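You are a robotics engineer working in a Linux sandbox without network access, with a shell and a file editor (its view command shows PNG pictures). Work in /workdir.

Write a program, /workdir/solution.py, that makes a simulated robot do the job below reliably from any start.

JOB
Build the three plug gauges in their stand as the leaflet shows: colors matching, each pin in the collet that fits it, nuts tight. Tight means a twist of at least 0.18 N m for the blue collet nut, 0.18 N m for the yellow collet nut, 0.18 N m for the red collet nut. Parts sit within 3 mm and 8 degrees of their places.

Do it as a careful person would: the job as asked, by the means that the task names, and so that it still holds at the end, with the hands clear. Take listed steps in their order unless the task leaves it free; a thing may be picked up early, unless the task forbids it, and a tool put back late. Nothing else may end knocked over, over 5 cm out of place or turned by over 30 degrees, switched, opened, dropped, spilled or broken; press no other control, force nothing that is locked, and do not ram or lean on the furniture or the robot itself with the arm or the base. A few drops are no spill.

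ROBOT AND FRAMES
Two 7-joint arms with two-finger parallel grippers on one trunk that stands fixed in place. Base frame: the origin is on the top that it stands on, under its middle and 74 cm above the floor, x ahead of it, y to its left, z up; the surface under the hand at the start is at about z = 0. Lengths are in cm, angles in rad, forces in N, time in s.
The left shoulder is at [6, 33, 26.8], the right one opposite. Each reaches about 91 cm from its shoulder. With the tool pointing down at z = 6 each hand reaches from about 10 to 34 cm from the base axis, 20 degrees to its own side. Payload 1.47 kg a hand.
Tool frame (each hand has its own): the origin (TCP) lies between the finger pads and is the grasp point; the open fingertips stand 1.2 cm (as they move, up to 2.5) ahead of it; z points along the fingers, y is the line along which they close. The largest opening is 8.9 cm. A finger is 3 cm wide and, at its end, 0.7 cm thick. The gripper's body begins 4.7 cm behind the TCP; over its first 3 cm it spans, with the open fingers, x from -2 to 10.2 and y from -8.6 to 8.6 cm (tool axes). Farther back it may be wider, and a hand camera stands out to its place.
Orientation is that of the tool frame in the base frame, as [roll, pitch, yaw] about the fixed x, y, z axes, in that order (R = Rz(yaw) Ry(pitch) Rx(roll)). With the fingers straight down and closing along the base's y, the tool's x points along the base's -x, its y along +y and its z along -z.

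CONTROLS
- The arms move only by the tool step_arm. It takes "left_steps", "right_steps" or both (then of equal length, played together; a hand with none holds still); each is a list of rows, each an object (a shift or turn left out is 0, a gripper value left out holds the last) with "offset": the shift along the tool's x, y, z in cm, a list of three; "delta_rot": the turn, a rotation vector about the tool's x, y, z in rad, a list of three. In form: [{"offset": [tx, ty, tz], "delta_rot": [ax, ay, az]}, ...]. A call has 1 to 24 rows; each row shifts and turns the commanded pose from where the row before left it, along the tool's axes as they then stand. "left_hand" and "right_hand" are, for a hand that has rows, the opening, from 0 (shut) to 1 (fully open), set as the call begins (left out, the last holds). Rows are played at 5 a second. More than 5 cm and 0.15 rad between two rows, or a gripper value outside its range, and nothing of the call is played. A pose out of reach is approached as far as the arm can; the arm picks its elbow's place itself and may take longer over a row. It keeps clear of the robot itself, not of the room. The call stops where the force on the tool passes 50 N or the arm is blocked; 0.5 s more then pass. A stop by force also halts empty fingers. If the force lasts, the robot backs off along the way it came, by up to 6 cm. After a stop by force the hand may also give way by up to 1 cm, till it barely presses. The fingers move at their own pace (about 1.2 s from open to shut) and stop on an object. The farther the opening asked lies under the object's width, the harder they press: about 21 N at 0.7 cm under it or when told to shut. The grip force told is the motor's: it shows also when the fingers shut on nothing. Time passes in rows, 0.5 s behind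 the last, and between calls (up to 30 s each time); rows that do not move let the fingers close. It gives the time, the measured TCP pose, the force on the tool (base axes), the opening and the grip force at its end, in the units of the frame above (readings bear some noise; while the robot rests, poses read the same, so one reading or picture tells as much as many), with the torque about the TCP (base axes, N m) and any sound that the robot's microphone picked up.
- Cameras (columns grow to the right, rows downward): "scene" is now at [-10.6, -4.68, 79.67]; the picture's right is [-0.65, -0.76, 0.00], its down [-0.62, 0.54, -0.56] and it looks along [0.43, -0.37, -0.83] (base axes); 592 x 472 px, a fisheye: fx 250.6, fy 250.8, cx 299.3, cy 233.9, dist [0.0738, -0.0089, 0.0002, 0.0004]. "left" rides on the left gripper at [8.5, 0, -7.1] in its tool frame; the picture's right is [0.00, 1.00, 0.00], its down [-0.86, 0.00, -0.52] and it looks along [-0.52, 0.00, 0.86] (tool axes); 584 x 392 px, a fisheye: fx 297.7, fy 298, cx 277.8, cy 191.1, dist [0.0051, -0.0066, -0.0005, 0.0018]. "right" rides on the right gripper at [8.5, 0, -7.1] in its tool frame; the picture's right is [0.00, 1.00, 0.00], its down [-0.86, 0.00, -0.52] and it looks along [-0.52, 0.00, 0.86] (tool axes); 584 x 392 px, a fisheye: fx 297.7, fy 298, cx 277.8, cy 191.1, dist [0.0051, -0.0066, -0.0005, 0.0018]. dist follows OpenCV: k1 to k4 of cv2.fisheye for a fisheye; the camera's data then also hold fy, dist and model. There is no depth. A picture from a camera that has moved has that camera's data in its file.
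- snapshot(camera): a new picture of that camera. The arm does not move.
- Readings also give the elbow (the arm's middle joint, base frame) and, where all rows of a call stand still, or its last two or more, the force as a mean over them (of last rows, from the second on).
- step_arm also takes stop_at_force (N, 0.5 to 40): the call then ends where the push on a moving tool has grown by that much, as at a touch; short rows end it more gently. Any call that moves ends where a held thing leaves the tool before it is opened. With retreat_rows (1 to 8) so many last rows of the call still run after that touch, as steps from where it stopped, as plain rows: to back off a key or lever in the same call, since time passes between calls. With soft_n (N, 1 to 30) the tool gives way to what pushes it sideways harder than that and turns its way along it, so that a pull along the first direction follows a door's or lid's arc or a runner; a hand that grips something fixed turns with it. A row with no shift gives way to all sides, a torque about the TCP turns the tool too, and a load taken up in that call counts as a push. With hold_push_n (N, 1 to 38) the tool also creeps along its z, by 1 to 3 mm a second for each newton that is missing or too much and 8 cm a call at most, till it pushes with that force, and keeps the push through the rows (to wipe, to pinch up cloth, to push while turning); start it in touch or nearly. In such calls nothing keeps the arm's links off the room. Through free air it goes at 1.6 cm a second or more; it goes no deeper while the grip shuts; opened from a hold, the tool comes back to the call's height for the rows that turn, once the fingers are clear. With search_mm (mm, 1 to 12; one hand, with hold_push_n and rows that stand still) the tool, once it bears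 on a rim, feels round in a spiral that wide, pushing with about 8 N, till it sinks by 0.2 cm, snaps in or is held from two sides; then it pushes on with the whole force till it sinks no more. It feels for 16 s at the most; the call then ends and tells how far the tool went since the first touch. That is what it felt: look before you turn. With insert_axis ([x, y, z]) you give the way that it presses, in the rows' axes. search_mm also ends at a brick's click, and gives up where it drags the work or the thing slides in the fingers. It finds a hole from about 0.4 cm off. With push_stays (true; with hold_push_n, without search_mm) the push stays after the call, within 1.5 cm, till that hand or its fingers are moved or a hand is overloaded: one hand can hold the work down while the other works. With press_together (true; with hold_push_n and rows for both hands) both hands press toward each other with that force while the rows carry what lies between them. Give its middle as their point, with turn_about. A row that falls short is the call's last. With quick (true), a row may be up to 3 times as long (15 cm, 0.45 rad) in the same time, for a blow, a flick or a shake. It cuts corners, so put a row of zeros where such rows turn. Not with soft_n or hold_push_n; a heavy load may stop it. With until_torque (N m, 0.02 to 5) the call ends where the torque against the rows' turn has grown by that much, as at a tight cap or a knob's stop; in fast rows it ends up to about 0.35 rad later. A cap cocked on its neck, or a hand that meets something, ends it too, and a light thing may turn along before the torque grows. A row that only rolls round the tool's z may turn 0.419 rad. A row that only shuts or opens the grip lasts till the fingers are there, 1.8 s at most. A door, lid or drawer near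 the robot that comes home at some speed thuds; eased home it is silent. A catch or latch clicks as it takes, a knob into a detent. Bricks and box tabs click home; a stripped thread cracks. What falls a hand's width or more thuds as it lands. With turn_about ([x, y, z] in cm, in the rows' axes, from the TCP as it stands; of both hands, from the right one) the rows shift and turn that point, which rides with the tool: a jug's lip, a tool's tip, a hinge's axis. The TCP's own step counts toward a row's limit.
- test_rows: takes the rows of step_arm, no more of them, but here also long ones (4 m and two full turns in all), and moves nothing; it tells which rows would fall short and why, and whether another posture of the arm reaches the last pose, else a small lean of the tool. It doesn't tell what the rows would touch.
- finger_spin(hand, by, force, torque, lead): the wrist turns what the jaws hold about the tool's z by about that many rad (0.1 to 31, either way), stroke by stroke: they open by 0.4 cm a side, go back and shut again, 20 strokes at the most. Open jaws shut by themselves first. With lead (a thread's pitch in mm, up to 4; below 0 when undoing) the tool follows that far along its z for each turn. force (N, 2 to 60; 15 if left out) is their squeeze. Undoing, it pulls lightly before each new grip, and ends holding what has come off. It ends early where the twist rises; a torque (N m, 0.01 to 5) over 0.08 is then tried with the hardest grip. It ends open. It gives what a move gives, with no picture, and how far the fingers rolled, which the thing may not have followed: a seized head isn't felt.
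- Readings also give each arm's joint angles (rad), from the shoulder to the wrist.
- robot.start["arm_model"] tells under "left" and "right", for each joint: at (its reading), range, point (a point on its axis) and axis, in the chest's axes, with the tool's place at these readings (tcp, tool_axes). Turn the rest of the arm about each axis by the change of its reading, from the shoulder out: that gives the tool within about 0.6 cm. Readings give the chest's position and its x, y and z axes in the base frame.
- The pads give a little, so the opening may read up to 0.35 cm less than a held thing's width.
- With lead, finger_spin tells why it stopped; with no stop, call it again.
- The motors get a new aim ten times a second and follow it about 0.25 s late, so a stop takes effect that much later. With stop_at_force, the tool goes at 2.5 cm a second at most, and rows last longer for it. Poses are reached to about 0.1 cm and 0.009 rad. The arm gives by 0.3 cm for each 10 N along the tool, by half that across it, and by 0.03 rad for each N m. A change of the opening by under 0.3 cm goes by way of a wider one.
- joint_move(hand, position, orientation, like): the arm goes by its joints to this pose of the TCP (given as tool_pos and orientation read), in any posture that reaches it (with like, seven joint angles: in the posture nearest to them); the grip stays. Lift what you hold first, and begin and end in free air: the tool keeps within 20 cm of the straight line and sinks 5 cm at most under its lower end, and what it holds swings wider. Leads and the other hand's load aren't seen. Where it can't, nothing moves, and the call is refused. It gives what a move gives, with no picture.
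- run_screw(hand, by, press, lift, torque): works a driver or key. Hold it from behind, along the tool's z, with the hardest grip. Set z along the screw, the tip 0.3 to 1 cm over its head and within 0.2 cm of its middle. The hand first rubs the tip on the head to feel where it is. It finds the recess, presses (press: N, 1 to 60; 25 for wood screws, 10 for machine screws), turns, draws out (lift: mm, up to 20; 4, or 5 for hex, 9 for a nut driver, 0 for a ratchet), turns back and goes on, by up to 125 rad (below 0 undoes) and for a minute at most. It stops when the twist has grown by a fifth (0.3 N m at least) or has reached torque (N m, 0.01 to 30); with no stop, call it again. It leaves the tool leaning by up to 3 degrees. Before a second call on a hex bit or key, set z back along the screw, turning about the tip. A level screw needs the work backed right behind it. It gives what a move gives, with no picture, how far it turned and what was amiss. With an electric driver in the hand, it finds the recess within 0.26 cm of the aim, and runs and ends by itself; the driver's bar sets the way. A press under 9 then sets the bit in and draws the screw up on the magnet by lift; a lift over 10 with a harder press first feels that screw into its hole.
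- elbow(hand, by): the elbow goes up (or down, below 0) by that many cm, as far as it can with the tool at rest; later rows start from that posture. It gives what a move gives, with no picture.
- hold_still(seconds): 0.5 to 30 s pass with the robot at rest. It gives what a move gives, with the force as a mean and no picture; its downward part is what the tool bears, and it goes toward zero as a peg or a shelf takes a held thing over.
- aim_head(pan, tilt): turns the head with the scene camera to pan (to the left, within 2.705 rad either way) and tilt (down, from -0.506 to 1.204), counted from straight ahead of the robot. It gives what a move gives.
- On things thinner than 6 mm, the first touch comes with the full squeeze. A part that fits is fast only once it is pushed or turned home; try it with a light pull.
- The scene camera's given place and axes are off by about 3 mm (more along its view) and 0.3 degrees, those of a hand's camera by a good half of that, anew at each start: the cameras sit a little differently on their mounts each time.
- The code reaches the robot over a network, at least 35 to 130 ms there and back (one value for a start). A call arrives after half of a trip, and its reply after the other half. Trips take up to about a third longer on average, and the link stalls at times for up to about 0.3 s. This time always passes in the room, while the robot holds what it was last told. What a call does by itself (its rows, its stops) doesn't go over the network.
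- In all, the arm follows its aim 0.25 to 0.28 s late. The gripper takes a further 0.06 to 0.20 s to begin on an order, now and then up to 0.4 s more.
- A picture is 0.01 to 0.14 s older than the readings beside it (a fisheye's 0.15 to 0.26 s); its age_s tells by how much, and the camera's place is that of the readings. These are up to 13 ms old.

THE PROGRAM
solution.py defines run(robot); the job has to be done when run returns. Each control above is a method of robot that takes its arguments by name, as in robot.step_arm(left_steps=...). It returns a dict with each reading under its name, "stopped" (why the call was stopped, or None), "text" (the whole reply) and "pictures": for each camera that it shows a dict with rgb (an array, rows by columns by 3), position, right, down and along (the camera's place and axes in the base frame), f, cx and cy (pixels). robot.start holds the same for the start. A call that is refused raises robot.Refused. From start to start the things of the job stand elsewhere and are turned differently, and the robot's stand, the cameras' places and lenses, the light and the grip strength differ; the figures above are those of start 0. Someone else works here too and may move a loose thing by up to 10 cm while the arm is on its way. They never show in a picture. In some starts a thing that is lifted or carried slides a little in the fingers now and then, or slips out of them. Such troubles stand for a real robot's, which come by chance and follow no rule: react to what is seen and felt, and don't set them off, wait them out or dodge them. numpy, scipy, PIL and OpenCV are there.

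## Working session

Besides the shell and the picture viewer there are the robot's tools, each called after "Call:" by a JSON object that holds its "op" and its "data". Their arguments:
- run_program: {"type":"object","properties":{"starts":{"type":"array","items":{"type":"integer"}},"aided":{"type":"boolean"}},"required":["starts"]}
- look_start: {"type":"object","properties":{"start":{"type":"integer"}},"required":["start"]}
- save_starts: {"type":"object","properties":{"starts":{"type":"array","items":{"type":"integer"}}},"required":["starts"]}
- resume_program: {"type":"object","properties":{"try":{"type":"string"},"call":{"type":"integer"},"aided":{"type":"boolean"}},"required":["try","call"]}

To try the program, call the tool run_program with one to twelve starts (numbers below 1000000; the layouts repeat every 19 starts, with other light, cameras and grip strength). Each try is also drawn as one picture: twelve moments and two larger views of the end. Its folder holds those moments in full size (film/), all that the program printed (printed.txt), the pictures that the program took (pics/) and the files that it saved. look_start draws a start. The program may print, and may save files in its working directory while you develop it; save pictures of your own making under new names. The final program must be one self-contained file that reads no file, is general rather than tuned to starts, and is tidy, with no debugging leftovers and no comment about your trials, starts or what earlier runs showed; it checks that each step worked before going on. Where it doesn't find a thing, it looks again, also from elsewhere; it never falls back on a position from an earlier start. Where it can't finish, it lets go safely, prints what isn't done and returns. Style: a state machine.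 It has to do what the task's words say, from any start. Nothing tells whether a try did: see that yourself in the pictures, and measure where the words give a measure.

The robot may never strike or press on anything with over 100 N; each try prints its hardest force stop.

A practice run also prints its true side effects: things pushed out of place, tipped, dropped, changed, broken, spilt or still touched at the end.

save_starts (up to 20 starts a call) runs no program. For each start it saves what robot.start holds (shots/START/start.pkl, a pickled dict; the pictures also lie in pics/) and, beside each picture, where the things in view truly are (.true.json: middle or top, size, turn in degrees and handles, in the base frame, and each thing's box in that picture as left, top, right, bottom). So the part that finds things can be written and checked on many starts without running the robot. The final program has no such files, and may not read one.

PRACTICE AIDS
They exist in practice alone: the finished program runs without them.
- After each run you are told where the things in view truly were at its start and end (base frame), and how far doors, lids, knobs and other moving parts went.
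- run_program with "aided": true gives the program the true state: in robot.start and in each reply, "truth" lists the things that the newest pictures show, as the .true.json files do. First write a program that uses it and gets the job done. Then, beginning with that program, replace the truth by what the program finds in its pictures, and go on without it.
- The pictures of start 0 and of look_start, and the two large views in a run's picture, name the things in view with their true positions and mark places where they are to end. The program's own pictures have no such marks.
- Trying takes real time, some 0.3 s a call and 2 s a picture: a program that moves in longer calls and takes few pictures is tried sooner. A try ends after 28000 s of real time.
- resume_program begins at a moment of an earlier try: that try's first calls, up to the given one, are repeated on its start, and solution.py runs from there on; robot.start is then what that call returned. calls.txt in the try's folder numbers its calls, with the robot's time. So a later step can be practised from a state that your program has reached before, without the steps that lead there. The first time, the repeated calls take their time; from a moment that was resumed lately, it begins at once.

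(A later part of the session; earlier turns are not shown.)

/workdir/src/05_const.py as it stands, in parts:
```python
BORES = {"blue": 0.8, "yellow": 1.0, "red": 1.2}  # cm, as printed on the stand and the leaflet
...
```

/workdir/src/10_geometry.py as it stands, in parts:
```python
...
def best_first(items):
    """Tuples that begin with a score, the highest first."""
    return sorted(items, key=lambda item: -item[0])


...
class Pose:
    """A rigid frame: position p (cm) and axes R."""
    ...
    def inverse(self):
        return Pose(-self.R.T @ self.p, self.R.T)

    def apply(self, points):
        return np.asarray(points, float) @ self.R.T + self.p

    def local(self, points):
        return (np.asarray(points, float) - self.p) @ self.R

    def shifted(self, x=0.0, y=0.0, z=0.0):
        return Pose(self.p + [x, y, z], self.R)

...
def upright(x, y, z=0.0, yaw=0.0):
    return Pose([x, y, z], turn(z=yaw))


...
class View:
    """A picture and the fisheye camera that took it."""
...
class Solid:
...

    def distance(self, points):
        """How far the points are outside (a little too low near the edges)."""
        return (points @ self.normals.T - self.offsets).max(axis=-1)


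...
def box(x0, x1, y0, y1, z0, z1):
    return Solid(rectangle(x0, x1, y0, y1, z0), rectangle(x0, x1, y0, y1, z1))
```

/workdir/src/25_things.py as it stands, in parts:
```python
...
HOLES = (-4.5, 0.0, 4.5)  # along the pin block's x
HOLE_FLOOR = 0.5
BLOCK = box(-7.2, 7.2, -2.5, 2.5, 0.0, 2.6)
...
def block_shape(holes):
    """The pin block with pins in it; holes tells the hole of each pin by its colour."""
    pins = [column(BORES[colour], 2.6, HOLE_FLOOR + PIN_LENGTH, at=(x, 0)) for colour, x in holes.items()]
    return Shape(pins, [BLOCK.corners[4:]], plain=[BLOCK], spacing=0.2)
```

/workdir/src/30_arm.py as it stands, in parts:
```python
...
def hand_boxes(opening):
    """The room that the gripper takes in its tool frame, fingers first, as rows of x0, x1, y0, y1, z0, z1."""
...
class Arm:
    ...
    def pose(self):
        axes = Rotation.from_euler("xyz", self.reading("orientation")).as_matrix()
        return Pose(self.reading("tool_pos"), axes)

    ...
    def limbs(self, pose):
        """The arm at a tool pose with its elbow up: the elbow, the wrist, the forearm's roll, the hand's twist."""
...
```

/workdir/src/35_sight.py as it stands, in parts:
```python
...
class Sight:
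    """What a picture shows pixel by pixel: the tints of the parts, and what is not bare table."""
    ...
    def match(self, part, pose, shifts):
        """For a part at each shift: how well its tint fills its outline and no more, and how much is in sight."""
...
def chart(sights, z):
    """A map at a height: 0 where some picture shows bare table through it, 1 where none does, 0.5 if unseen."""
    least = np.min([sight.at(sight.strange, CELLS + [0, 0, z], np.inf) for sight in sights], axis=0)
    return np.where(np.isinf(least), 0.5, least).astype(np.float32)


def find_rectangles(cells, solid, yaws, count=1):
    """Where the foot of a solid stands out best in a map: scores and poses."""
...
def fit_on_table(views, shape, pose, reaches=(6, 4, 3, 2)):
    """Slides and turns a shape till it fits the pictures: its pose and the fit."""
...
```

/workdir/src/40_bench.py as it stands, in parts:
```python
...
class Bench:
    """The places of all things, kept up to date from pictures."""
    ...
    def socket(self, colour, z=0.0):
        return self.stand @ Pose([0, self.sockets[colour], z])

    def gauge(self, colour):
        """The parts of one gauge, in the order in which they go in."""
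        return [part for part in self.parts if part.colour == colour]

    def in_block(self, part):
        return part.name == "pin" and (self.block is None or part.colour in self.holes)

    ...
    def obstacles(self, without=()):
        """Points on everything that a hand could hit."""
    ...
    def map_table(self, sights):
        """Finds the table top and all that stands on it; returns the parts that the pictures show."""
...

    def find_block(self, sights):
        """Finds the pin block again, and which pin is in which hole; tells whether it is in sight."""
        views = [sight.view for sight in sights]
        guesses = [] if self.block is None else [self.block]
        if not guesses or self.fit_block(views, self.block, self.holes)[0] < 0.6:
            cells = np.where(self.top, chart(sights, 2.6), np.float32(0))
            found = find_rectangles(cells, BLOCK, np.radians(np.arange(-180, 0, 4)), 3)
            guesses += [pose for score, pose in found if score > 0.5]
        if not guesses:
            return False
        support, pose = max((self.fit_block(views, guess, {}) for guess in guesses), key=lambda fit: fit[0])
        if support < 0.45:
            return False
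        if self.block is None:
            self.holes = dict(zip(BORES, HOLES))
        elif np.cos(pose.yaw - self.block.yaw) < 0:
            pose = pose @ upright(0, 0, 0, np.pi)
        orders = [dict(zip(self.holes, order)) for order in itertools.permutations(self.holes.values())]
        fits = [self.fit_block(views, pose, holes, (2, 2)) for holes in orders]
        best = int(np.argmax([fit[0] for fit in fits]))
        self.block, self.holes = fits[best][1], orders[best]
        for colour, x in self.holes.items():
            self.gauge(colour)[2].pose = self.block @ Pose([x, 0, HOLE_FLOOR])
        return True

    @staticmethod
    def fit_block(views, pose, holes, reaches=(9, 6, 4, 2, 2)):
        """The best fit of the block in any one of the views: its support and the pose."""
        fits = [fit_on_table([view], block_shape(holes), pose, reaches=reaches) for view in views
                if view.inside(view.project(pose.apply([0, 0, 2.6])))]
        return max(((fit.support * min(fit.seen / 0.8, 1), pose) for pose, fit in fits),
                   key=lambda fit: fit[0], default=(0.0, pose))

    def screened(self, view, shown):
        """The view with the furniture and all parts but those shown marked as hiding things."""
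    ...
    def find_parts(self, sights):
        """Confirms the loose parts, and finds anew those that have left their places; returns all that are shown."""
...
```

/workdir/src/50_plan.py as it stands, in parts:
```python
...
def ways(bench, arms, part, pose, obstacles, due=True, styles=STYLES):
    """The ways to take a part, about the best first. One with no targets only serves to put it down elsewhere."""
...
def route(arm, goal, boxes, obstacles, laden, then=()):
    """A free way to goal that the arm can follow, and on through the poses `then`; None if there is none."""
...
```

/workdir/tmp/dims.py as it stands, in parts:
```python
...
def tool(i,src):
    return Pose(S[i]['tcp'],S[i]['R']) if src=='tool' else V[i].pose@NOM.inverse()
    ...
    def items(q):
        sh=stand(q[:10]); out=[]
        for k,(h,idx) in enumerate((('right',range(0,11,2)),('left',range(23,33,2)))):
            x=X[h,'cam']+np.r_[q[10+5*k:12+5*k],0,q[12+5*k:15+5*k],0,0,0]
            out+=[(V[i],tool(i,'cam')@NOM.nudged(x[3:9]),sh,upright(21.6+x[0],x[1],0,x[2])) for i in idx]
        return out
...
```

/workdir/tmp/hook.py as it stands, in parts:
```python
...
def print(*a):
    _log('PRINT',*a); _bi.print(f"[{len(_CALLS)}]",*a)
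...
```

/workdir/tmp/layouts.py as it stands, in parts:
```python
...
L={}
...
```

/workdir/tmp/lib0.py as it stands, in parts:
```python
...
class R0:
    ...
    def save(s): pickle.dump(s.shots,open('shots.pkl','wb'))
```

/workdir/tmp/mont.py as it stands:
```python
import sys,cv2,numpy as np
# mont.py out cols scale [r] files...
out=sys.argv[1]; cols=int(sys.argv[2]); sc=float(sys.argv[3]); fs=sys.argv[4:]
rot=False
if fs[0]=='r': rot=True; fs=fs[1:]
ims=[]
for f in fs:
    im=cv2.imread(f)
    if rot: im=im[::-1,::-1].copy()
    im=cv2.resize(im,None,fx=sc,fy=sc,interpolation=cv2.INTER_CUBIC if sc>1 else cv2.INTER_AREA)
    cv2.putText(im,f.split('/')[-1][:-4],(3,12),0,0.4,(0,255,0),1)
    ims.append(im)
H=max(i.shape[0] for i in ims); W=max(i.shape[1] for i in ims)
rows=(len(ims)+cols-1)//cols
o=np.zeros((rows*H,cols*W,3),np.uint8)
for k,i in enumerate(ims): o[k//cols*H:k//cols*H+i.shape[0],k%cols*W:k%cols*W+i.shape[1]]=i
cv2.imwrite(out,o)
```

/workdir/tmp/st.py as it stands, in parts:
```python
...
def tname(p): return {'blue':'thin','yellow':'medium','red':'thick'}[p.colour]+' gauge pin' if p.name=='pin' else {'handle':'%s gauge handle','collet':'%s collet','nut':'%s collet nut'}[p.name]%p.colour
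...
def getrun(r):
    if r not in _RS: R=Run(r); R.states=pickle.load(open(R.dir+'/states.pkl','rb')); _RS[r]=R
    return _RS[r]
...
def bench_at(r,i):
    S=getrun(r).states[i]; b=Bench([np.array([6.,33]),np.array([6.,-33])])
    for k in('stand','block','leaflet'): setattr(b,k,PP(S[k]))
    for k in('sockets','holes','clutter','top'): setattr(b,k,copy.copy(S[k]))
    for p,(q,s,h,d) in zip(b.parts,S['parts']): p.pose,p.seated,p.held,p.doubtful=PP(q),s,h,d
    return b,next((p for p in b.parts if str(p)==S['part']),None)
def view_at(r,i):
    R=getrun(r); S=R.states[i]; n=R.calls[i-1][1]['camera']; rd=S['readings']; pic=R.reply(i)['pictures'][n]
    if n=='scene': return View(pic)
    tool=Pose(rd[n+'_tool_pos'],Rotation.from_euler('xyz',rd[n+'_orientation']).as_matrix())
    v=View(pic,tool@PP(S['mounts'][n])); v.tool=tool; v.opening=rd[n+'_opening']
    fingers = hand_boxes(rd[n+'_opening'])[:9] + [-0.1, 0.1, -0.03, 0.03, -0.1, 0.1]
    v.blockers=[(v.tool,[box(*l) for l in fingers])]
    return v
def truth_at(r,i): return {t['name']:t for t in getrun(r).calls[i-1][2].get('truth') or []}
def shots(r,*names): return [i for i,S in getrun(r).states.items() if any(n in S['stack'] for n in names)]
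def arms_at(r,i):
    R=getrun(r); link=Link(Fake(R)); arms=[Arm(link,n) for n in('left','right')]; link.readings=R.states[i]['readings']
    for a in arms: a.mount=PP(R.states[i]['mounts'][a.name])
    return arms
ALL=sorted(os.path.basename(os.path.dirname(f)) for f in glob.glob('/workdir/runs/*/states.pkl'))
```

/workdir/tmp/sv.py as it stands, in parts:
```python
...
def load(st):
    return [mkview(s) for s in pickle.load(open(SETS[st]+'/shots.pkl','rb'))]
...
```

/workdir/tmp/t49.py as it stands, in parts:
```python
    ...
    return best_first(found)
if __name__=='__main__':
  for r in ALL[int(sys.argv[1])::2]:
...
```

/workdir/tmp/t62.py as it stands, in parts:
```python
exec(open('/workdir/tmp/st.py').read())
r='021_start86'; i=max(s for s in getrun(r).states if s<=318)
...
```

```bash
cd /workdir && cat tmp/hook.py | head -70; cat tmp/st.py; cat runs/022_start102/pics/305_right.json 2>/dev/null | head -c 600; ls runs/022_start102/pics | head -12; python3 tmp/mont.py tmp/a.png 3 0.8 runs/022_start102/pics/{301_scene,305_right,309_left,315_right,385_right,412_right}.png
```

```text
# ---- DEV HOOK
import sys as _sys, pickle as _pickle, traceback as _tb, builtins as _bi
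np.set_printoptions(precision=2,suppress=True,linewidth=200)
_LOG=[]; _SUP=[]; _CALLS=[]; _J=[None]; _TRUTH={}
def _log(*a): _LOG.append(f"[{len(_CALLS)}] "+' '.join(str(x) for x in a))
def print(*a):
    _log('PRINT',*a); _bi.print(f"[{len(_CALLS)}]",*a)
def _tname(p): return {'blue':'thin','yellow':'medium','red':'thick'}[p.colour]+' gauge pin' if p.name=='pin' else {'handle':'%s gauge handle','collet':'%s collet','nut':'%s collet nut'}[p.name]%p.colour
_STATES={}
def _pp(p): return None if p is None else (p.p.copy(),p.R.copy())
def _dump(j):
    b=j.bench; f=_sys._getframe(2); stack=[]
    while f: stack.append(f.f_code.co_name); f=f.f_back
    return dict(stand=_pp(b.stand),block=_pp(b.block),leaflet=_pp(b.leaflet),sockets=dict(b.sockets),holes=dict(b.holes),clutter=b.clutter,top=b.top,
        parts=[(_pp(p.pose),p.seated,p.held,p.doubtful) for p in b.parts],part=j.part and str(j.part),hold=_pp(j.hold),mounts={a.name:_pp(a.mount) for a in j.arms},
        stack=[n for n in stack if hasattr(Job,n)],readings={k:v for k,v in j.link.readings.items() if k not in('pictures','text','truth')})
_lc=Link.__call__
def _call(self,control,**k):
    try: r=_lc(self,control,**k)
    except Trouble as t:
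        _CALLS.append((control,k,str(t))); raise
    _CALLS.append((control,k,dict(r,pictures={n:{a:b for a,b in p.items() if a!='rgb'} for n,p in (r.get('pictures') or {}).items()})))
    j=_J[0]
    if r.get('sound') or 'thud' in r['text'] or 'heard' in r['text']: _log('   SOUND',[l for l in r['text'].split('\n') if 'thud' in l or 'sound' in l or 'heard' in l])
    if control=='snapshot':
        _STATES[len(_CALLS)]=_dump(j)
        T={t['name']:t for t in r.get('truth') or []}
        for n,t in T.items():
            o=_TRUTH.get(n)
            if o and np.linalg.norm(np.subtract(o['centre'],t['centre']))>.25 and not (j.part and n==_tname(j.part) and j.part.held): _log('   MOVED',n,o['centre'],t['centre'],t['yaw'],t['tilt'])
            _TRUTH[n]=t
        if j.part and _tname(j.part) in T:
            t=T[_tname(j.part)]; s=''
            if j.part.held:
                P=j.arm.pose@j.hold.inverse(); s=f"heldoff {j.arm.pose.R.T@(np.array(t['centre'])-P.apply([0,0,j.part.height/2+.03]))}"
            _log('   true',t['centre'],t['yaw'],'tilt',t['tilt'],s)
    elif control!='test_rows' and j and j.arm:
        n=j.arm.name; o={a:b for a,b in k.items() if not a.endswith('_steps') and a!='insert_axis'}
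        extra={a:b for a,b in r.items() if not a.startswith(('left','right','chest','head','text','truth','pictures','stop','t'))}
        if o or r['stopped'] or extra: _log('  ',control,o,r.get(n+'_tool_pos'),'F',r.get(n+'_ft_force'),'o',r.get(n+'_opening'),r.get(n+'_finger_force'),(r['stopped'] or '')[:150],extra or '')
    elif control=='test_rows' and 'every row is in reach' not in r['text']: _log('   test',r['text'][:130])
    return r
Link.__call__=_call
_fi=Fit.__init__
def _fit(self,*a,**k):
    _fi(self,*a,**k); f=_sys._getframe(1); _SUP.append(self.support)
    while f.f_code.co_name in('fit_on_table','fit_part','<listcomp>','<genexpr>'): f=f.f_back
    if f.f_code.co_name not in('fit_block','find_stand','best_fit','refine','identify','rated','measure_hold','find_pin','fitted'): _log('   fit',f.f_code.co_name,self.x,f'sup {self.support:.2f} seen {self.seen:.2f}')
Fit.__init__=_fit
_bf=best_fit
def best_fit(*a,**k):
    f=_bf(*a,**k); _log('   best',_sys._getframe(1).f_code.co_name,f.x,f'sup {f.support:.2f}'); return f
import time as _time
def _desc(part):
    p=part.pose
    return 'None' if p is None else f"{p.apply(part.middle)} yaw {np.degrees(p.yaw if standing(p) else heading(p)):.0f} tilt {np.degrees(np.arccos(np.clip(p.R[2,2],-1,1))):.0f}"
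def _wrapb(name):
    f=getattr(Bench,name)
    def g(self,*a,**k):
        r=f(self,*a,**k)
        part=[x for x in a if isinstance(x,Part)]
        if name=='find_parts': _log('   find_parts doubtful',[str(p) for p in self.parts if p.doubtful])
        else: _log('  ',name,r,_desc(part[0]) if part else '')
        return r
    setattr(Bench,name,g)
for _n in 'refine identify in_gauge find_parts find_block find_pin'.split(): _wrapb(_n)
def _state(name):
    f=getattr(Job,name)
exec(open('/workdir/tmp/rl.py').read().split("if __name__")[0])
def tname(p): return {'blue':'thin','yellow':'medium','red':'thick'}[p.colour]+' gauge pin' if p.name=='pin' else {'handle':'%s gauge handle','collet':'%s collet','nut':'%s collet nut'}[p.name]%p.colour
_RS={}
def getrun(r):
    if r not in _RS: R=Run(r); R.states=pickle.load(open(R.dir+'/states.pkl','rb')); _RS[r]=R
    return _RS[r]
def PP(a): return None if a is None else Pose(*a)
def bench_at(r,i):
    S=getrun(r).states[i]; b=Bench([np.array([6.,33]),np.array([6.,-33])])
    for k in('stand','block','leaflet'): setattr(b,k,PP(S[k]))
    for k in('sockets','holes','clutter','top'): setattr(b,k,copy.copy(S[k]))
    for p,(q,s,h,d) in zip(b.parts,S['parts']): p.pose,p.seated,p.held,p.doubtful=PP(q),s,h,d
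    return b,next((p for p in b.parts if str(p)==S['part']),None)
def view_at(r,i):
    R=getrun(r); S=R.states[i]; n=R.calls[i-1][1]['camera']; rd=S['readings']; pic=R.reply(i)['pictures'][n]
    if n=='scene': return View(pic)
    tool=Pose(rd[n+'_tool_pos'],Rotation.from_euler('xyz',rd[n+'_orientation']).as_matrix())
    v=View(pic,tool@PP(S['mounts'][n])); v.tool=tool; v.opening=rd[n+'_opening']
    fingers = hand_boxes(rd[n+'_opening'])[:9] + [-0.1, 0.1, -0.03, 0.03, -0.1, 0.1]
    v.blockers=[(v.tool,[box(*l) for l in fingers])]
    return v
def truth_at(r,i): return {t['name']:t for t in getrun(r).calls[i-1][2].get('truth') or []}
def shots(r,*names): return [i for i,S in getrun(r).states.items() if any(n in S['stack'] for n in names)]
def arms_at(r,i):
    R=getrun(r); link=Link(Fake(R)); arms=[Arm(link,n) for n in('left','right')]; link.readings=R.states[i]['readings']
    for a in arms: a.mount=PP(R.states[i]['mounts'][a.name])
    return arms
ALL=sorted(os.path.basename(os.path.dirname(f)) for f in glob.glob('/workdir/runs/*/states.pkl'))
{"position": [30.58, -38.87, 46.03], "right": [0.9979, 0.0653, 0.0034], "down": [0.0646, -0.993, 0.0996], "along": [0.0099, -0.0992, -0.9951], "f": 297.7, "cx": 277.8, "cy": 191.1, "fy": 298.0, "dist": [0.0051, -0.0066, -0.0005, 0.0018], "model": "fisheye", "age_s": 0.215}000_left.json
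000_left.png
000_right.json
000_right.png
000_scene.json
000_scene.png
009_scene.json
009_scene.png
011_left.json
011_left.png
013_right.json
013_right.png
```

View /workdir/tmp/a.png

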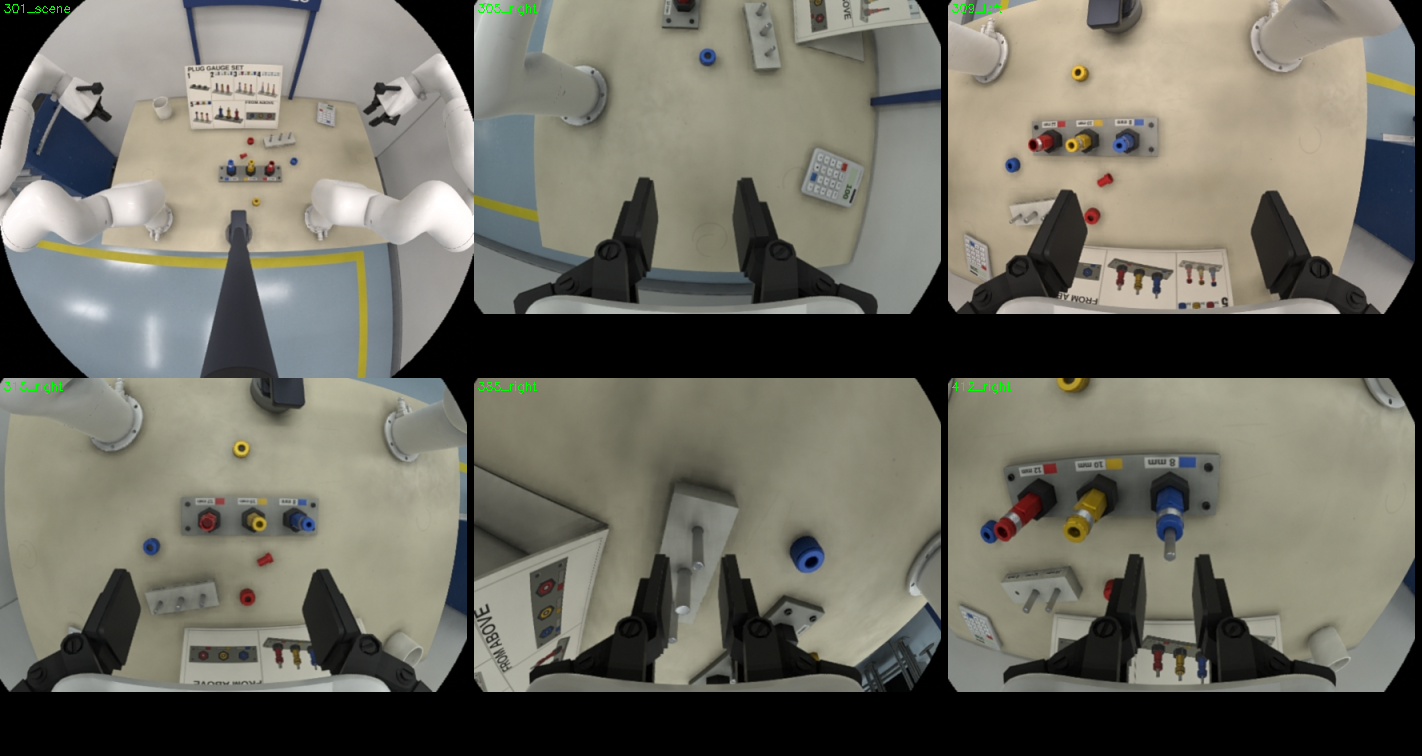

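```bash
cd /workdir && cat > tmp/t70.py <<'EOF'
exec(open('/workdir/tmp/st.py').read())
import json
from PIL import Image
ARMS=arms_at(ALL[-1],sorted(getrun(ALL[-1]).states)[0])
def pic(run,name):
    d=json.load(open(f'/workdir/runs/{run}/pics/{name}.json')); d['rgb']=np.array(Image.open(f'/workdir/runs/{run}/pics/{name}.png').convert('RGB'))
    v=View(d)
    if 'scene' not in name:
        v.tool=v.pose@ARMS['right' in name].mount.inverse()
        fingers = hand_boxes(OPEN)[:9] + [-0.1, 0.1, -0.03, 0.03, -0.1, 0.1]
        v.blockers=[(v.tool,[box(*l) for l in fingers])]
    return v
OPEN=8.9
if __name__=='__main__':
    run='022_start102'
    b=Bench([np.array([6.,33]),np.array([6.,-33])])
    def rep():
        c=b.clutter; c=c[c[:,0]<c[0,0]-0.1]
        print('leaflet',b.leaflet.p,np.degrees(b.leaflet.yaw),'block',b.block.p,b.holes,'wall',b.clutter[0,0])
        if len(c):
            from scipy.cluster.hierarchy import fclusterdata
            k=fclusterdata(c[:,:2],3,'distance')
            for i in set(k): print('  clutter',c[k==i].min(0).round(1),c[k==i].max(0).round(1))
    b.map_table([Sight(pic(run,n)) for n in '009_scene 011_left 013_right 018_left 024_right'.split()]); rep()
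    for p in b.parts[:5]: p.seated=True; p.pose=b.socket(p.colour,p.seat)
    b.parts[5].pose=None; b.parts[5].doubtful=True
    b.map_table([Sight(pic(run,n)) for n in '301_scene 303_left 305_right 309_left 315_right'.split()]); rep()
    for p in b.parts[:7]: p.seated=True; p.pose=b.socket(p.colour,p.seat)
    del b.holes['blue']
    p=b.parts[7]
    import time; t=time.time()
    for w in itertools.islice(ways(b,ARMS,p,p.pose,b.obstacles(without=[p])),4): print(round(w.cost,1),w.arm.name,w.tool.p.round(1),np.degrees([w.tool.yaw,w.tool.lean]).round(),len(w.targets))
    print(time.time()-t)
    b.map_table([Sight(pic(run,n)) for n in '419_scene 421_left 423_right 427_left 433_right'.split()]); rep()
    for w in itertools.islice(ways(b,ARMS,p,p.pose,b.obstacles(without=[p])),4): print(round(w.cost,1),w.arm.name,w.tool.p.round(1),np.degrees([w.tool.yaw,w.tool.lean]).round(),len(w.targets))
EOF
python3 tmp/t70.py; ls runs/022_start102/pics | sed -n '/^38[0-9]/p;/^39/p;/^40/p;/^41/p' | grep png; sed -n 330,372p runs/022_start102/calls.txt | tr '\n' ';'
```

```text
leaflet [60.4  2.   0. ] -0.0 block [ 42.46  -18.347   0.   ] {'blue': 0.0, 'yellow': 4.5, 'red': -4.5} wall 71.10000000000008
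  clutter [ 51.2 -60.4   2. ] [ 70.4 -37.6  10. ]
  clutter [54.8 33.2  2. ] [70.4 50.  10. ]
leaflet [60.4  2.   0. ] -0.0 block [ 42.474 -18.336   0.   ] {'blue': -4.5, 'yellow': 4.5, 'red': 0.0} wall 71.10000000000008
  clutter [ 51.2 -60.4   2. ] [ 70.4 -37.6  10. ]
  clutter [54.8 32.   2. ] [70.4 51.2 10. ]
0.8 right [ 43.4 -22.7   7.4] [-64.   0.] 4
0.8 right [ 43.4 -22.7   7.4] [-79.   0.] 4
0.8 right [ 43.4 -22.7   7.4] [-94.   0.] 4
0.8 right [ 43.4 -22.7   7.4] [-49.   0.] 4
0.6939773559570312
leaflet [60.4  2.   0. ] -0.0 block [ 42.411 -18.262   0.   ] {'yellow': 4.5, 'red': 0.0} wall 71.10000000000008
  clutter [ 51.2 -60.4   2. ] [ 70.4 -37.6  10. ]
  clutter [54.8 33.2  2. ] [70.4 50.  10. ]
0.8 right [ 43.3 -22.7   7.4] [-64.   0.] 4
0.8 right [ 43.3 -22.7   7.4] [-79.   0.] 4
0.8 right [ 43.3 -22.7   7.4] [-94.   0.] 4
0.8 right [ 43.3 -22.7   7.4] [-49.   0.] 4
382_right.png
385_right.png
395_right.png
401_right.png
412_right.png
419_scene.png
330 468.9 s step_arm;331 470.3 s step_arm;332 470.8 s test_rows;333 470.9 s test_rows;334 475.3 s step_arm;335 476.3 s step_arm;336 476.4 s snapshot;337 481.8 s test_rows;338 481.9 s test_rows;339 484.9 s step_arm;340 485.9 s step_arm;341 486.0 s snapshot;342 487.6 s step_arm;343 488.6 s step_arm;344 488.7 s snapshot;345 490.2 s step_arm;346 491.2 s step_arm;347 493.1 s step_arm;348 494.1 s step_arm;349 495.9 s step_arm;350 496.7 s step_arm;351 498.8 s step_arm;352 499.8 s step_arm;353 499.9 s snapshot;354 500.6 s test_rows;355 506.1 s step_arm;356 509.3 s step_arm;357 510.3 s step_arm;358 511.4 s step_arm;359 511.4 s snapshot;360 512.8 s step_arm;361 514.1 s step_arm;362 518.0 s step_arm;363 519.4 s step_arm;364 521.5 s step_arm;365 522.3 s step_arm;366 523.5 s step_arm;367 524.5 s step_arm;368 525.5 s step_arm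;369 525.6 s snapshot;370 556.6 s step_arm;371 556.8 s test_rows;372 561.4 s step_arm;
```

```bash
cd /workdir && cat > tmp/t71.py <<'EOF'
__name__='x'
exec(open('/workdir/tmp/t70.py').read())
import time
run='022_start102'
b=Bench([np.array([6.,33]),np.array([6.,-33])])
b.map_table([Sight(pic(run,n)) for n in '009_scene 011_left 013_right 018_left 024_right'.split()])
for p in b.parts[:5]: p.seated=True; p.pose=b.socket(p.colour,p.seat)
b.parts[5].pose=None; b.parts[5].doubtful=True
b.map_table([Sight(pic(run,n)) for n in '301_scene 303_left 305_right 309_left 315_right'.split()])
for p in b.parts[:6]: p.seated=True; p.pose=b.socket(p.colour,p.seat)
def show():
    print('   block',b.block.p.round(2),round(np.degrees(b.block.yaw)),b.holes,[(str(p),p.pose.apply(p.middle).round(1),p.doubtful) for p in b.parts[9:]])
for n,o in (('377_right',2.6),('382_right',2.6),('385_right',2.6)):
    OPEN=o; s=Sight(pic(run,n)); sh=b.find_parts([s]); print(n,b.find_block([s])); show()
p=b.parts[6]; p.seated=True; p.pose=b.socket(p.colour,p.seat); del b.holes['blue']
p=b.parts[7]; t=time.time()
for w in itertools.islice(ways(b,ARMS,p,p.pose,b.obstacles(without=[p])),6): print(round(w.cost,1),w.arm.name,w.tool.p.round(1),np.degrees([w.tool.yaw,w.tool.lean]).round(),len(w.targets))
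print(time.time()-t)
EOF
python3 tmp/t71.py; python3 tmp/mont.py tmp/a.png 3 0.8 runs/022_start102/pics/{377_right,382_right,385_right,440_right,445_right,449_right}.png
```

```text
377_right True
   block [ 42.59 -18.82   0.  ] -79 {'blue': 4.5, 'yellow': -4.5, 'red': 0.0} [('blue nut', array([ 31.9, -24.6,   1.1]), False), ('yellow nut', array([13.2, -6.7,  1.1]), False), ('red nut', array([42.4, -5.5,  1.1]), False)]
382_right True
   block [ 42.6 -18.8   0. ] -79 {'blue': 4.5, 'yellow': -4.5, 'red': 0.0} [('blue nut', array([ 31.9, -24.6,   1.1]), False), ('yellow nut', array([13.2, -6.7,  1.1]), False), ('red nut', array([42.4, -5.5,  1.1]), False)]
385_right True
   block [ 42.53 -18.76   0.  ] -79 {'blue': 4.5, 'yellow': -4.5, 'red': 0.0} [('blue nut', array([ 31.9, -24.6,   1.1]), False), ('yellow nut', array([13.2, -6.7,  1.1]), False), ('red nut', array([42.4, -5.5,  1.1]), False)]
0.8 right [ 41.7 -14.3   7.4] [-64.   0.] 4
0.8 right [ 41.7 -14.3   7.4] [-79.   0.] 4
0.9 right [ 41.7 -14.3   7.4] [-94.   0.] 4
0.9 right [ 41.7 -14.3   7.4] [-49.   0.] 4
0.9 right [ 41.7 -14.3   7.4] [116.   0.] 4
1.0 right [ 41.7 -14.3   7.4] [-109.    0.] 4
0.5054762363433838
```

```bash
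cd /workdir && cat >> tmp/t71.py <<'EOF'
v=pic(run,'412_right'); arm=ARMS[1]
print('tool',v.tool.p.round(1),np.degrees([v.tool.yaw,v.tool.lean]).round())
rd=dict(arm.link.readings); rd['right_tool_pos']=v.tool.p; rd['right_orientation']=Rotation.from_matrix(v.tool.R).as_euler('xyz'); rd['right_opening']=2.6
rd['right_joint angles']=[0]*6+[arm.wrist_sense*arm.limbs(v.tool)[3]]
arm.link.readings=rd
arm.reaches=lambda goals: True
for w in itertools.islice(ways(b,[arm],p,p.pose,b.obstacles(without=[p])),4):
    t=time.time(); path=route(arm,w.tool.shifted(z=12),hand_boxes(2.8),b.obstacles(),False)
    print(round(w.cost,1),path and [q.p.round(1) for q in path],time.time()-t)
EOF
python3 tmp/t71.py | tail -5
```

```text
tool [25.5  3.  19.2] [-0.  0.]
0.7 [array([25.5,  3. , 19.2]), array([33.7, -5.8, 19.3]), array([ 41.7, -14.3,  19.4]), array([ 41.7, -14.3,  19.4])] 0.010097980499267578
0.7 [array([25.5,  3. , 19.2]), array([33.7, -5.8, 19.3]), array([ 41.7, -14.3,  19.4]), array([ 41.7, -14.3,  19.4])] 0.01013326644897461
0.7 [array([25.5,  3. , 19.2]), array([28.9, -0.6, 19.2]), array([32.1, -4.1, 19.3]), array([35.2, -7.4, 19.3]), array([ 38.4, -10.8,  19.3]), array([ 41.7, -14.3,  19.4]), array([ 41.7, -14.3,  19.4])] 0.01652050018310547
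0.7 [array([25.5,  3. , 19.2]), array([28.9, -0.6, 19.2]), array([32.1, -4.1, 19.3]), array([35.2, -7.4, 19.3]), array([ 38.4, -10.8,  19.3]), array([ 41.7, -14.3,  19.4]), array([ 41.7, -14.3,  19.4])] 0.017987728118896484
```

View /workdir/tmp/a.png

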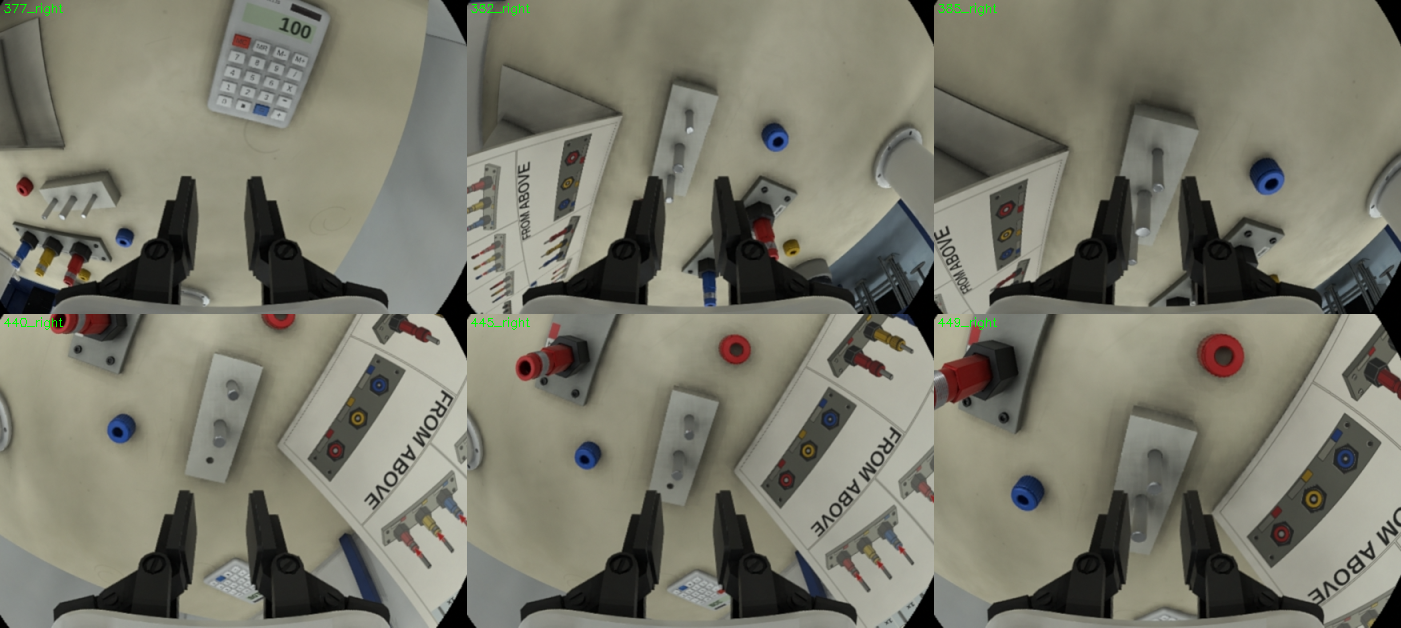

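```bash
cd /workdir && cat > tmp/t72.py <<'EOF'
__name__='x'
exec(open('/workdir/tmp/t70.py').read())
run='022_start102'
for n in '353_right 377_right 382_right 385_right 440_right 445_right'.split():
    v=pic(run,n); print(n,v.tool.p.round(1),np.degrees([v.tool.yaw,v.tool.lean]).round())
import types
def survey(b,names):
    sights=[Sight(pic(run,n)) for n in names.split()]; views=[s.view for s in sights]
    if b.block is None: b.map_table(sights)
    cells=np.where(b.top,chart(sights,2.6),np.float32(0))
    print('prior',b.block.p.round(1),round(b.fit_block(views,b.block,b.holes)[0],2),[round(b.fit_block([v],b.block,b.holes)[0],2) for v in views])
    for score,pose in find_rectangles(cells,BLOCK,np.radians(np.arange(-180,0,4)),3):
        s,q=b.fit_block(views,pose,{}); print('  ',round(float(score),2),pose.p.round(1),round(np.degrees(pose.yaw)),'fit',round(s,2),q.p.round(1),[round(b.fit_block([v],pose,{})[0],2) for v in views])
b=Bench([np.array([6.,33]),np.array([6.,-33])])
survey(b,'009_scene 011_left 013_right 018_left 024_right')
survey(b,'301_scene 303_left 305_right 309_left 315_right')
survey(b,'419_scene 421_left 423_right 427_left 433_right')
EOF
python3 tmp/t72.py
```

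```text
353_right [ 27.1 -14.8  13.7] [105. -69.]
377_right [ 56.7 -42.1  19.3] [-180.   -0.]
382_right [ 43.8 -24.   19.6] [116.  -0.]
385_right [ 43.9 -24.   11.3] [116.  -0.]
440_right [ 42.4 -18.2  19.2] [-64.  -0.]
445_right [ 41.6 -14.5  19.5] [-64.   0.]
prior [ 42.5 -18.3   0. ] 0.93 [0.93, 0.0, 0.7, 0.56, 0.73]
   0.84 [ 42.  -18.8   0. ] -80 fit 0.93 [ 42.4 -18.9   0. ] [0.8, 0.0, 0.93, 0.6, 0.88]
   0.56 [ 60.  -48.4   0. ] -16 fit 0.86 [ 59.4 -47.9   0. ] [0.86, 0.0, 0.69, 0.13, 0.0]
   0.54 [  6.4 -67.6   0. ] -4 fit 0.47 [  6.5 -68.8   0. ] [0.12, 0.0, 0.03, 0.0, 0.47]
prior [ 42.5 -18.3   0. ] 0.93 [0.93, 0.0, 0.7, 0.57, 0.74]
   0.85 [ 42.  -18.8   0. ] -80 fit 0.93 [ 42.4 -18.9   0. ] [0.82, 0.0, 0.93, 0.66, 0.89]
   0.57 [ 60.8 -44.4   0. ] -12 fit 0.91 [ 61.  -43.4   0. ] [0.91, 0.0, 0.87, 0.01, 0.0]
   0.53 [ 48.8 -68.    0. ] -4 fit 0.45 [ 48.6 -69.2   0. ] [0.45, 0.0, 0.18, 0.0, 0.4]
prior [ 42.5 -18.3   0. ] 0.88 [0.88, 0.0, 0.6, 0.48, 0.6]
   0.86 [ 42.  -18.8   0. ] -80 fit 0.92 [ 42.4 -18.3   0. ] [0.92, 0.0, 0.92, 0.69, 0.92]
   0.57 [ 60.  -48.4   0. ] -16 fit 0.84 [ 59.4 -47.9   0. ] [0.84, 0.0, 0.68, 0.19, 0.0]
   0.53 [ 51.6 -11.2   0. ] -88 fit 0.84 [ 51.4 -11.    0. ] [0.84, 0.0, 0.31, 0.39, 0.82]
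```

```bash
cd /workdir && head -c 700 tmp/layouts.py; echo; cat > tmp/t73.py <<'EOF'
__name__='x'
exec(open('/workdir/tmp/t70.py').read())
import sys,re
exec(open('/workdir/tmp/layouts.py').read())
def surveys(run):
    names=sorted(os.path.basename(f)[:-4] for f in glob.glob(f'/workdir/runs/{run}/pics/*.png'))
    names=sorted([n for n in names if re.match(r'\d+_(scene|left|right)$',n) and not n.startswith('000')],key=lambda n:int(n.split('_')[0]))
    return [names[i:i+5] for i,n in enumerate(names) if 'scene' in n]
RUNS=sorted(os.path.basename(d) for d in glob.glob('/workdir/runs/0*') if int(os.path.basename(d)[:3])>=16)
if len(sys.argv)>1:
    out=[]
    for run in RUNS[int(sys.argv[1])::2]:
        S=surveys(run)
        if not S: continue
        st=int(run.split('start')[1]); b=Bench([np.array([6.,33]),np.array([6.,-33])])
        sights=[Sight(pic(run,n)) for n in S[0]]; views=[s.view for s in sights]
        b.find_parts=lambda s:[]; b.find_clutter=lambda *a:None
        b.map_table(sights)
        cells=np.where(b.top,chart(sights,2.6),np.float32(0))
        for score,pose in find_rectangles(cells,BLOCK,np.radians(np.arange(-180,0,4)),3):
            per=[b.fit_block([v],pose,{}) for v in views]; s,q=max(per,key=lambda f:f[0])
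            pins=[b.fit_block([v],q,dict(zip(BORES,HOLES)),(3,2,2))[0] for v in views]
            out.append((run,st%19,float(score),q.p,q.yaw,[f[0] for f in per],pins,b.block.p,b.leaflet.p,b.leaflet.yaw))
    pickle.dump(out,open(f'/workdir/tmp/t73_{sys.argv[1]}.pkl','wb'))
EOF
(python3 tmp/t73.py 0 & python3 tmp/t73.py 1 & wait) 2>&1 | tail -5; ls -la tmp/t73_*.pkl
```

```text
import json,glob,numpy as np
L={}
for s in range(19):
    T={}
    for f in glob.glob(f'shots/{s}/pics/*.true.json'):
        for t in json.load(open(f))['things']: T[t['name']]=t
    L[s]=T
if __name__=='__main__':
    names=sorted({n for T in L.values() for n in T})
    print(names)
    for s,T in L.items():
        print(s,'; '.join(f"{n.replace('gauge ','').replace('collet nut','nut')} {T[n]['centre'][0]:.0f},{T[n]['centre'][1]:.0f}"+(f" y{T[n]['yaw']:.0f}" if n in('leaflet','pin block') else '')+(f" TILT{T[n]['tilt']}" if T[n]['tilt'] else '') for n in names if n in T))
    for n in names: print(n,{tuple(T[n]['size']) for T in L.values() if n in T},{T[n]['centre'][2] for T in L.values()
-rw-r--r-- 1 agent agent 19925 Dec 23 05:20 tmp/t73_0.pkl
-rw-r--r-- 1 agent agent 19925 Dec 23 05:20 tmp/t73_1.pkl
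```

```bash
cd /workdir && cat > tmp/t74.py <<'EOF'
import pickle,numpy as np
exec(open('/workdir/tmp/layouts.py').read().split('if __name__')[0])
np.set_printoptions(precision=2,suppress=True,linewidth=200)
D=sum((pickle.load(open(f'/workdir/tmp/t73_{k}.pkl','rb')) for k in (0,1)),[])
T,F=[],[]
for run,lay,score,p,yaw,per,pins,chosen,lp,ly in D:
    tb=np.array(L[lay]['pin block']['centre'][:2]); true=np.linalg.norm(p[:2]-tb)<2
    (T if true else F).append((score,max(per),np.sort(per)[-2],max(pins),np.sort(pins)[-2],run))
    if true and np.linalg.norm(chosen[:2]-tb)>2: print('WRONG',run)
    if true and np.linalg.norm(lp[:2]-L[lay]['leaflet']['centre'][:2])>2: print('leaflet off',run,lp,L[lay]['leaflet']['centre'])
print(len(T),len(F),len({d[0] for d in D}))
for name,X in (('true',T),('false',F)):
    A=np.array([x[:5] for x in X]); print(name); print(np.percentile(A,[0,5,50,95,100],axis=0))
for x in sorted(F,key=lambda x:-x[0]-x[1])[:10]: print(np.array(x[:5]),x[5],[np.array(t[:5]) for t in T if t[5]==x[5]])
EOF
python3 tmp/t74.py
```

```text
Traceback (most recent call last):
  File "/workdir/tmp/t74.py", line 7, in <module>
    tb=np.array(L[lay]['pin block']['centre'][:2]); true=np.linalg.norm(p[:2]-tb)<2
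                ~~~~~~^^^^^^^^^^^^^
KeyError: 'pin block'
```

```bash
cd /workdir && sed -i "s|^np.set_printoptions|L[15].setdefault('pin block',{'centre':[24.7,-27.7]})\nfor k,T in L.items():\n    if 'pin block' not in T: T['pin block']=T['thick gauge pin']\nnp.set_printoptions|" tmp/t74.py && python3 tmp/t74.py
```

```text
52 104 52
true
[[0.7  0.93 0.82 0.81 0.71]
 [0.81 0.94 0.86 0.83 0.73]
 [0.85 0.99 0.96 0.9  0.78]
 [0.89 1.   0.99 0.95 0.85]
 [0.9  1.   1.   0.97 0.88]]
false
[[0.52 0.04 0.   0.04 0.  ]
 [0.53 0.11 0.   0.08 0.  ]
 [0.56 0.46 0.21 0.29 0.15]
 [0.63 0.92 0.86 0.63 0.54]
 [0.66 0.93 0.88 0.67 0.58]]
[0.6  0.9  0.38 0.62 0.42] 022_start109 [array([0.87, 0.99, 0.97, 0.91, 0.74])]
[0.58 0.93 0.86 0.61 0.44] 021_start82 [array([0.87, 0.99, 0.98, 0.89, 0.88])]
[0.57 0.92 0.85 0.67 0.39] 022_start101 [array([0.83, 1.  , 0.98, 0.91, 0.86])]
[0.58 0.91 0.78 0.59 0.46] 017_start39 [array([0.88, 1.  , 0.98, 0.92, 0.79])]
[0.58 0.9  0.84 0.57 0.41] 019_start64 [array([0.84, 0.94, 0.85, 0.85, 0.73])]
[0.56 0.93 0.85 0.67 0.55] 018_start63 [array([0.87, 0.99, 0.97, 0.88, 0.85])]
[0.56 0.92 0.78 0.63 0.35] 017_start46 [array([0.85, 0.99, 0.89, 0.93, 0.75])]
[0.56 0.91 0.71 0.63 0.41] 019_start72 [array([0.88, 1.  , 0.94, 0.92, 0.77])]
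[0.6  0.87 0.8  0.61 0.52] 020_start77 [array([0.86, 1.  , 0.99, 0.93, 0.78])]
[0.54 0.93 0.87 0.66 0.58] 018_start61 [array([0.85, 1.  , 0.97, 0.87, 0.83])]
```

```bash
cd /workdir && python3 - <<'EOF'
s = open("src/40_bench.py").read()
a = s.index("    def find_block(self, sights):")
b = s.index("    @staticmethod\n    def fit_block")
new = '''    def find_block(self, sights):
        """Finds the pin block again, and which pin is in which hole; tells whether it is in sight."""
        views, found = [sight.view for sight in sights], []
        holes = dict(zip(BORES, HOLES)) if self.block is None else self.holes
        guesses = [] if self.block is None else [(0.6, self.block)]
        if not guesses or self.fit_block(views, self.block, holes)[0] < 0.7:
            cells = np.where(self.top, chart(sights, 2.6), np.float32(0))
            guesses += find_rectangles(cells, BLOCK, np.radians(np.arange(-180, 0, 4)), 3)
        for score, guess in guesses:
            outline, pose = self.fit_block(views, guess, {})
            if self.block is not None and np.cos(pose.yaw - self.block.yaw) < 0:
                pose = pose @ upright(0, 0, 0, np.pi)
            for order in itertools.permutations(holes.values()) if score > 0.5 and outline > 0.45 else []:
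                support, fitted = self.fit_block(views, pose, dict(zip(holes, order)), (2, 2))
                found.append((score + outline + support, fitted, dict(zip(holes, order))))
        if found:
            _, self.block, self.holes = best_first(found)[0]
            for colour, x in self.holes.items():
                self.gauge(colour)[2].pose = self.block @ Pose([x, 0, HOLE_FLOOR])
        return bool(found)

'''
open("src/40_bench.py", "w").write(s[:a] + new + s[b:])
EOF
cat > tmp/t75.py <<'EOF'
__name__='x'
import sys; sys.argv=sys.argv[:1]+[]; K=int(__import__('os').environ['K'])
exec(open('/workdir/tmp/t73.py').read())
for k,T in L.items():
    if 'pin block' not in T: T['pin block']=T['thick gauge pin']
import time
# surveys
for run in RUNS[K::2]:
    st=int(run.split('start')[1]); b=Bench([np.array([6.,33]),np.array([6.,-33])]); b.find_parts=lambda s:[]; b.find_clutter=lambda *a:None
    S=surveys(run)
    if not S: continue
    t=time.time(); b.map_table([Sight(pic(run,n)) for n in S[0]]); t=time.time()-t
    e=np.linalg.norm(b.block.p[:2]-L[st%19]['pin block']['centre'][:2])
    ok=all(np.linalg.norm(p.pose.p[:2]-L[st%19][tname(p)]['centre'][:2])<2 for p in b.parts[6:9] if tname(p) in L[st%19])
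    if e>1 or not ok: print(run,'survey block off',round(e,1),'order ok',ok,round(t,1))
# close looks
n=bad=0
for run in [r for r in ALL if int(r[:3])>=19][K::2]:
    for i in shots(run,'locate'):
        b,part=bench_at(run,i)
        if part is None or not b.in_block(part): continue
        T=truth_at(run,i); r=b.find_block([Sight(view_at(run,i))]); n+=1
        errs=[np.linalg.norm(b.gauge(c)[2].pose.p[:2]-T[tname(b.gauge(c)[2])]['centre'][:2]) for c in b.holes if tname(b.gauge(c)[2]) in T]
        if not r or max(errs,default=0)>0.3: bad+=1; print(run,i,part,r,np.round(errs,2))
print(n,'close looks',bad,'bad')
EOF
(K=0 python3 tmp/t75.py > tmp/o0.txt 2>&1 & K=1 python3 tmp/t75.py > tmp/o1.txt 2>&1 & wait); cat tmp/o0.txt tmp/o1.txt
```

```text
018_start62 survey block off 0.5 order ok False 2.3
021_start86 survey block off 0.4 order ok False 1.9
022_start102 survey block off 0.6 order ok False 2.3
020_start70 467 blue pin True [0.07 4.47 4.55]
021_start80 535 blue pin True [9.1  8.93 0.09]
021_start85 462 blue pin True [9.05 8.99 0.05]
82 close looks 3 bad
018_start59 survey block off 0.5 order ok False 1.8
021_start85 survey block off 0.2 order ok False 2.0
022_start105 survey block off 0.1 order ok False 1.7
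022_start107 survey block off 0.7 order ok False 1.4
020_start64 400 blue pin True [0.06 4.53 4.46]
021_start86 986 blue pin True [0.02 4.53 4.49]
69 close looks 2 bad
```

```bash
cd /workdir && cat > tmp/t76.py <<'EOF'
exec(open('/workdir/tmp/st.py').read())
from PIL import Image
ims=[]
for run,i in (('020_start70',467),('021_start80',535),('021_start85',462),('020_start64',400),('021_start86',986)):
    b,part=bench_at(run,i); v=view_at(run,i); T=truth_at(run,i)
    o,pose=b.fit_block([v],b.block,{})
    print(run,i,'tool',v.tool.p.round(1),'outline',round(o,2),'prior',b.holes,'true',{c:round(float(pose.local(T[tname(b.gauge(c)[2])]['centre'])[0]),1) for c in b.holes})
    for order in itertools.permutations(b.holes.values()):
        q,fit=fit_on_table([v],block_shape(dict(zip(b.holes,order))),pose,reaches=(2,2)); print('    ',order,round(fit.support,3),round(fit.seen,2))
    nxt=[k for k in shots(run,'locate') if k>i][:3]; print('   next',[(k,getrun(run).states[k]['holes']) for k in nxt])
    ims.append(cv2.resize(v.rgb.astype(np.uint8),None,fx=.8,fy=.8))
ims.append(ims[0]*0)
Image.fromarray(np.vstack([np.hstack(ims[:3]),np.hstack(ims[3:])])).save('/workdir/tmp/a.png')
EOF
python3 tmp/t76.py
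```

```text
020_start70 467 tool [ 33.1 -29.2  11.4] outline 0.95 prior {'blue': 4.5, 'yellow': -4.5, 'red': 0.0} true {'blue': 4.5, 'yellow': -4.5, 'red': 0.1}
     (4.5, -4.5, 0.0) 0.654 0.9
     (4.5, 0.0, -4.5) 0.665 0.9
     (-4.5, 4.5, 0.0) 0.639 0.9
     (-4.5, 0.0, 4.5) 0.597 0.9
     (0.0, 4.5, -4.5) 0.573 0.9
     (0.0, -4.5, 4.5) 0.475 0.9
   next [(560, {'yellow': 0.0, 'red': -4.5}), (563, {'yellow': 0.0, 'red': -4.5}), (599, {'yellow': 0.0, 'red': -4.5})]
021_start80 535 tool [ 36.7 -30.6  11.3] outline 0.93 prior {'blue': 4.5, 'yellow': -4.5, 'red': 0.0} true {'blue': 4.6, 'yellow': -4.5, 'red': 0.0}
     (4.5, -4.5, 0.0) 0.651 0.89
     (4.5, 0.0, -4.5) 0.691 0.87
     (-4.5, 4.5, 0.0) 0.734 0.9
     (-4.5, 0.0, 4.5) 0.629 0.89
     (0.0, 4.5, -4.5) 0.556 0.86
     (0.0, -4.5, 4.5) 0.525 0.88
   next [(540, {'blue': -4.5, 'yellow': 4.5, 'red': 0.0}), (545, {'blue': 4.5, 'yellow': -4.5, 'red': 0.0}), (548, {'blue': 4.5, 'yellow': -4.5, 'red': 0.0})]
021_start85 462 tool [ 25.3 -36.1  11.2] outline 0.91 prior {'blue': 4.5, 'yellow': -4.5, 'red': 0.0} true {'blue': 4.5, 'yellow': -4.5, 'red': 0.0}
     (4.5, -4.5, 0.0) 0.592 0.9
     (4.5, 0.0, -4.5) 0.528 0.9
     (-4.5, 4.5, 0.0) 0.601 0.9
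     (-4.5, 0.0, 4.5) 0.486 0.9
     (0.0, 4.5, -4.5) 0.551 0.9
     (0.0, -4.5, 4.5) 0.521 0.9
   next [(467, {'blue': -4.5, 'yellow': 4.5, 'red': 0.0}), (472, {'blue': 4.5, 'yellow': -4.5, 'red': 0.0}), (475, {'blue': 4.5, 'yellow': -4.5, 'red': 0.0})]
020_start64 400 tool [ 43.4 -23.   19.3] outline 1.0 prior {'blue': 4.5, 'yellow': -4.5, 'red': 0.0} true {'blue': 4.6, 'yellow': -4.5, 'red': -0.0}
     (4.5, -4.5, 0.0) 0.705 0.94
     (4.5, 0.0, -4.5) 0.757 0.94
     (-4.5, 4.5, 0.0) 0.715 0.94
     (-4.5, 0.0, 4.5) 0.634 0.94
     (0.0, 4.5, -4.5) 0.661 0.94
     (0.0, -4.5, 4.5) 0.529 0.94
   next [(403, {'blue': 4.5, 'yellow': 0.0, 'red': -4.5}), (493, {'yellow': -4.5, 'red': 0.0}), (496, {'yellow': -4.5, 'red': 0.0})]
021_start86 986 tool [ 28.8 -34.2  19.4] outline 1.0 prior {'blue': 4.5, 'yellow': -4.5, 'red': 0.0} true {'blue': 4.5, 'yellow': -4.5, 'red': -0.0}
     (4.5, -4.5, 0.0) 0.724 0.92
     (4.5, 0.0, -4.5) 0.737 0.92
     (-4.5, 4.5, 0.0) 0.69 0.92
     (-4.5, 0.0, 4.5) 0.611 0.92
     (0.0, 4.5, -4.5) 0.646 0.92
     (0.0, -4.5, 4.5) 0.599 0.92
   next [(989, {'blue': 4.5, 'yellow': 0.0, 'red': -4.5}), (1018, {'yellow': -4.5, 'red': 0.0}), (1021, {'yellow': -4.5, 'red': 0.0})]
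```

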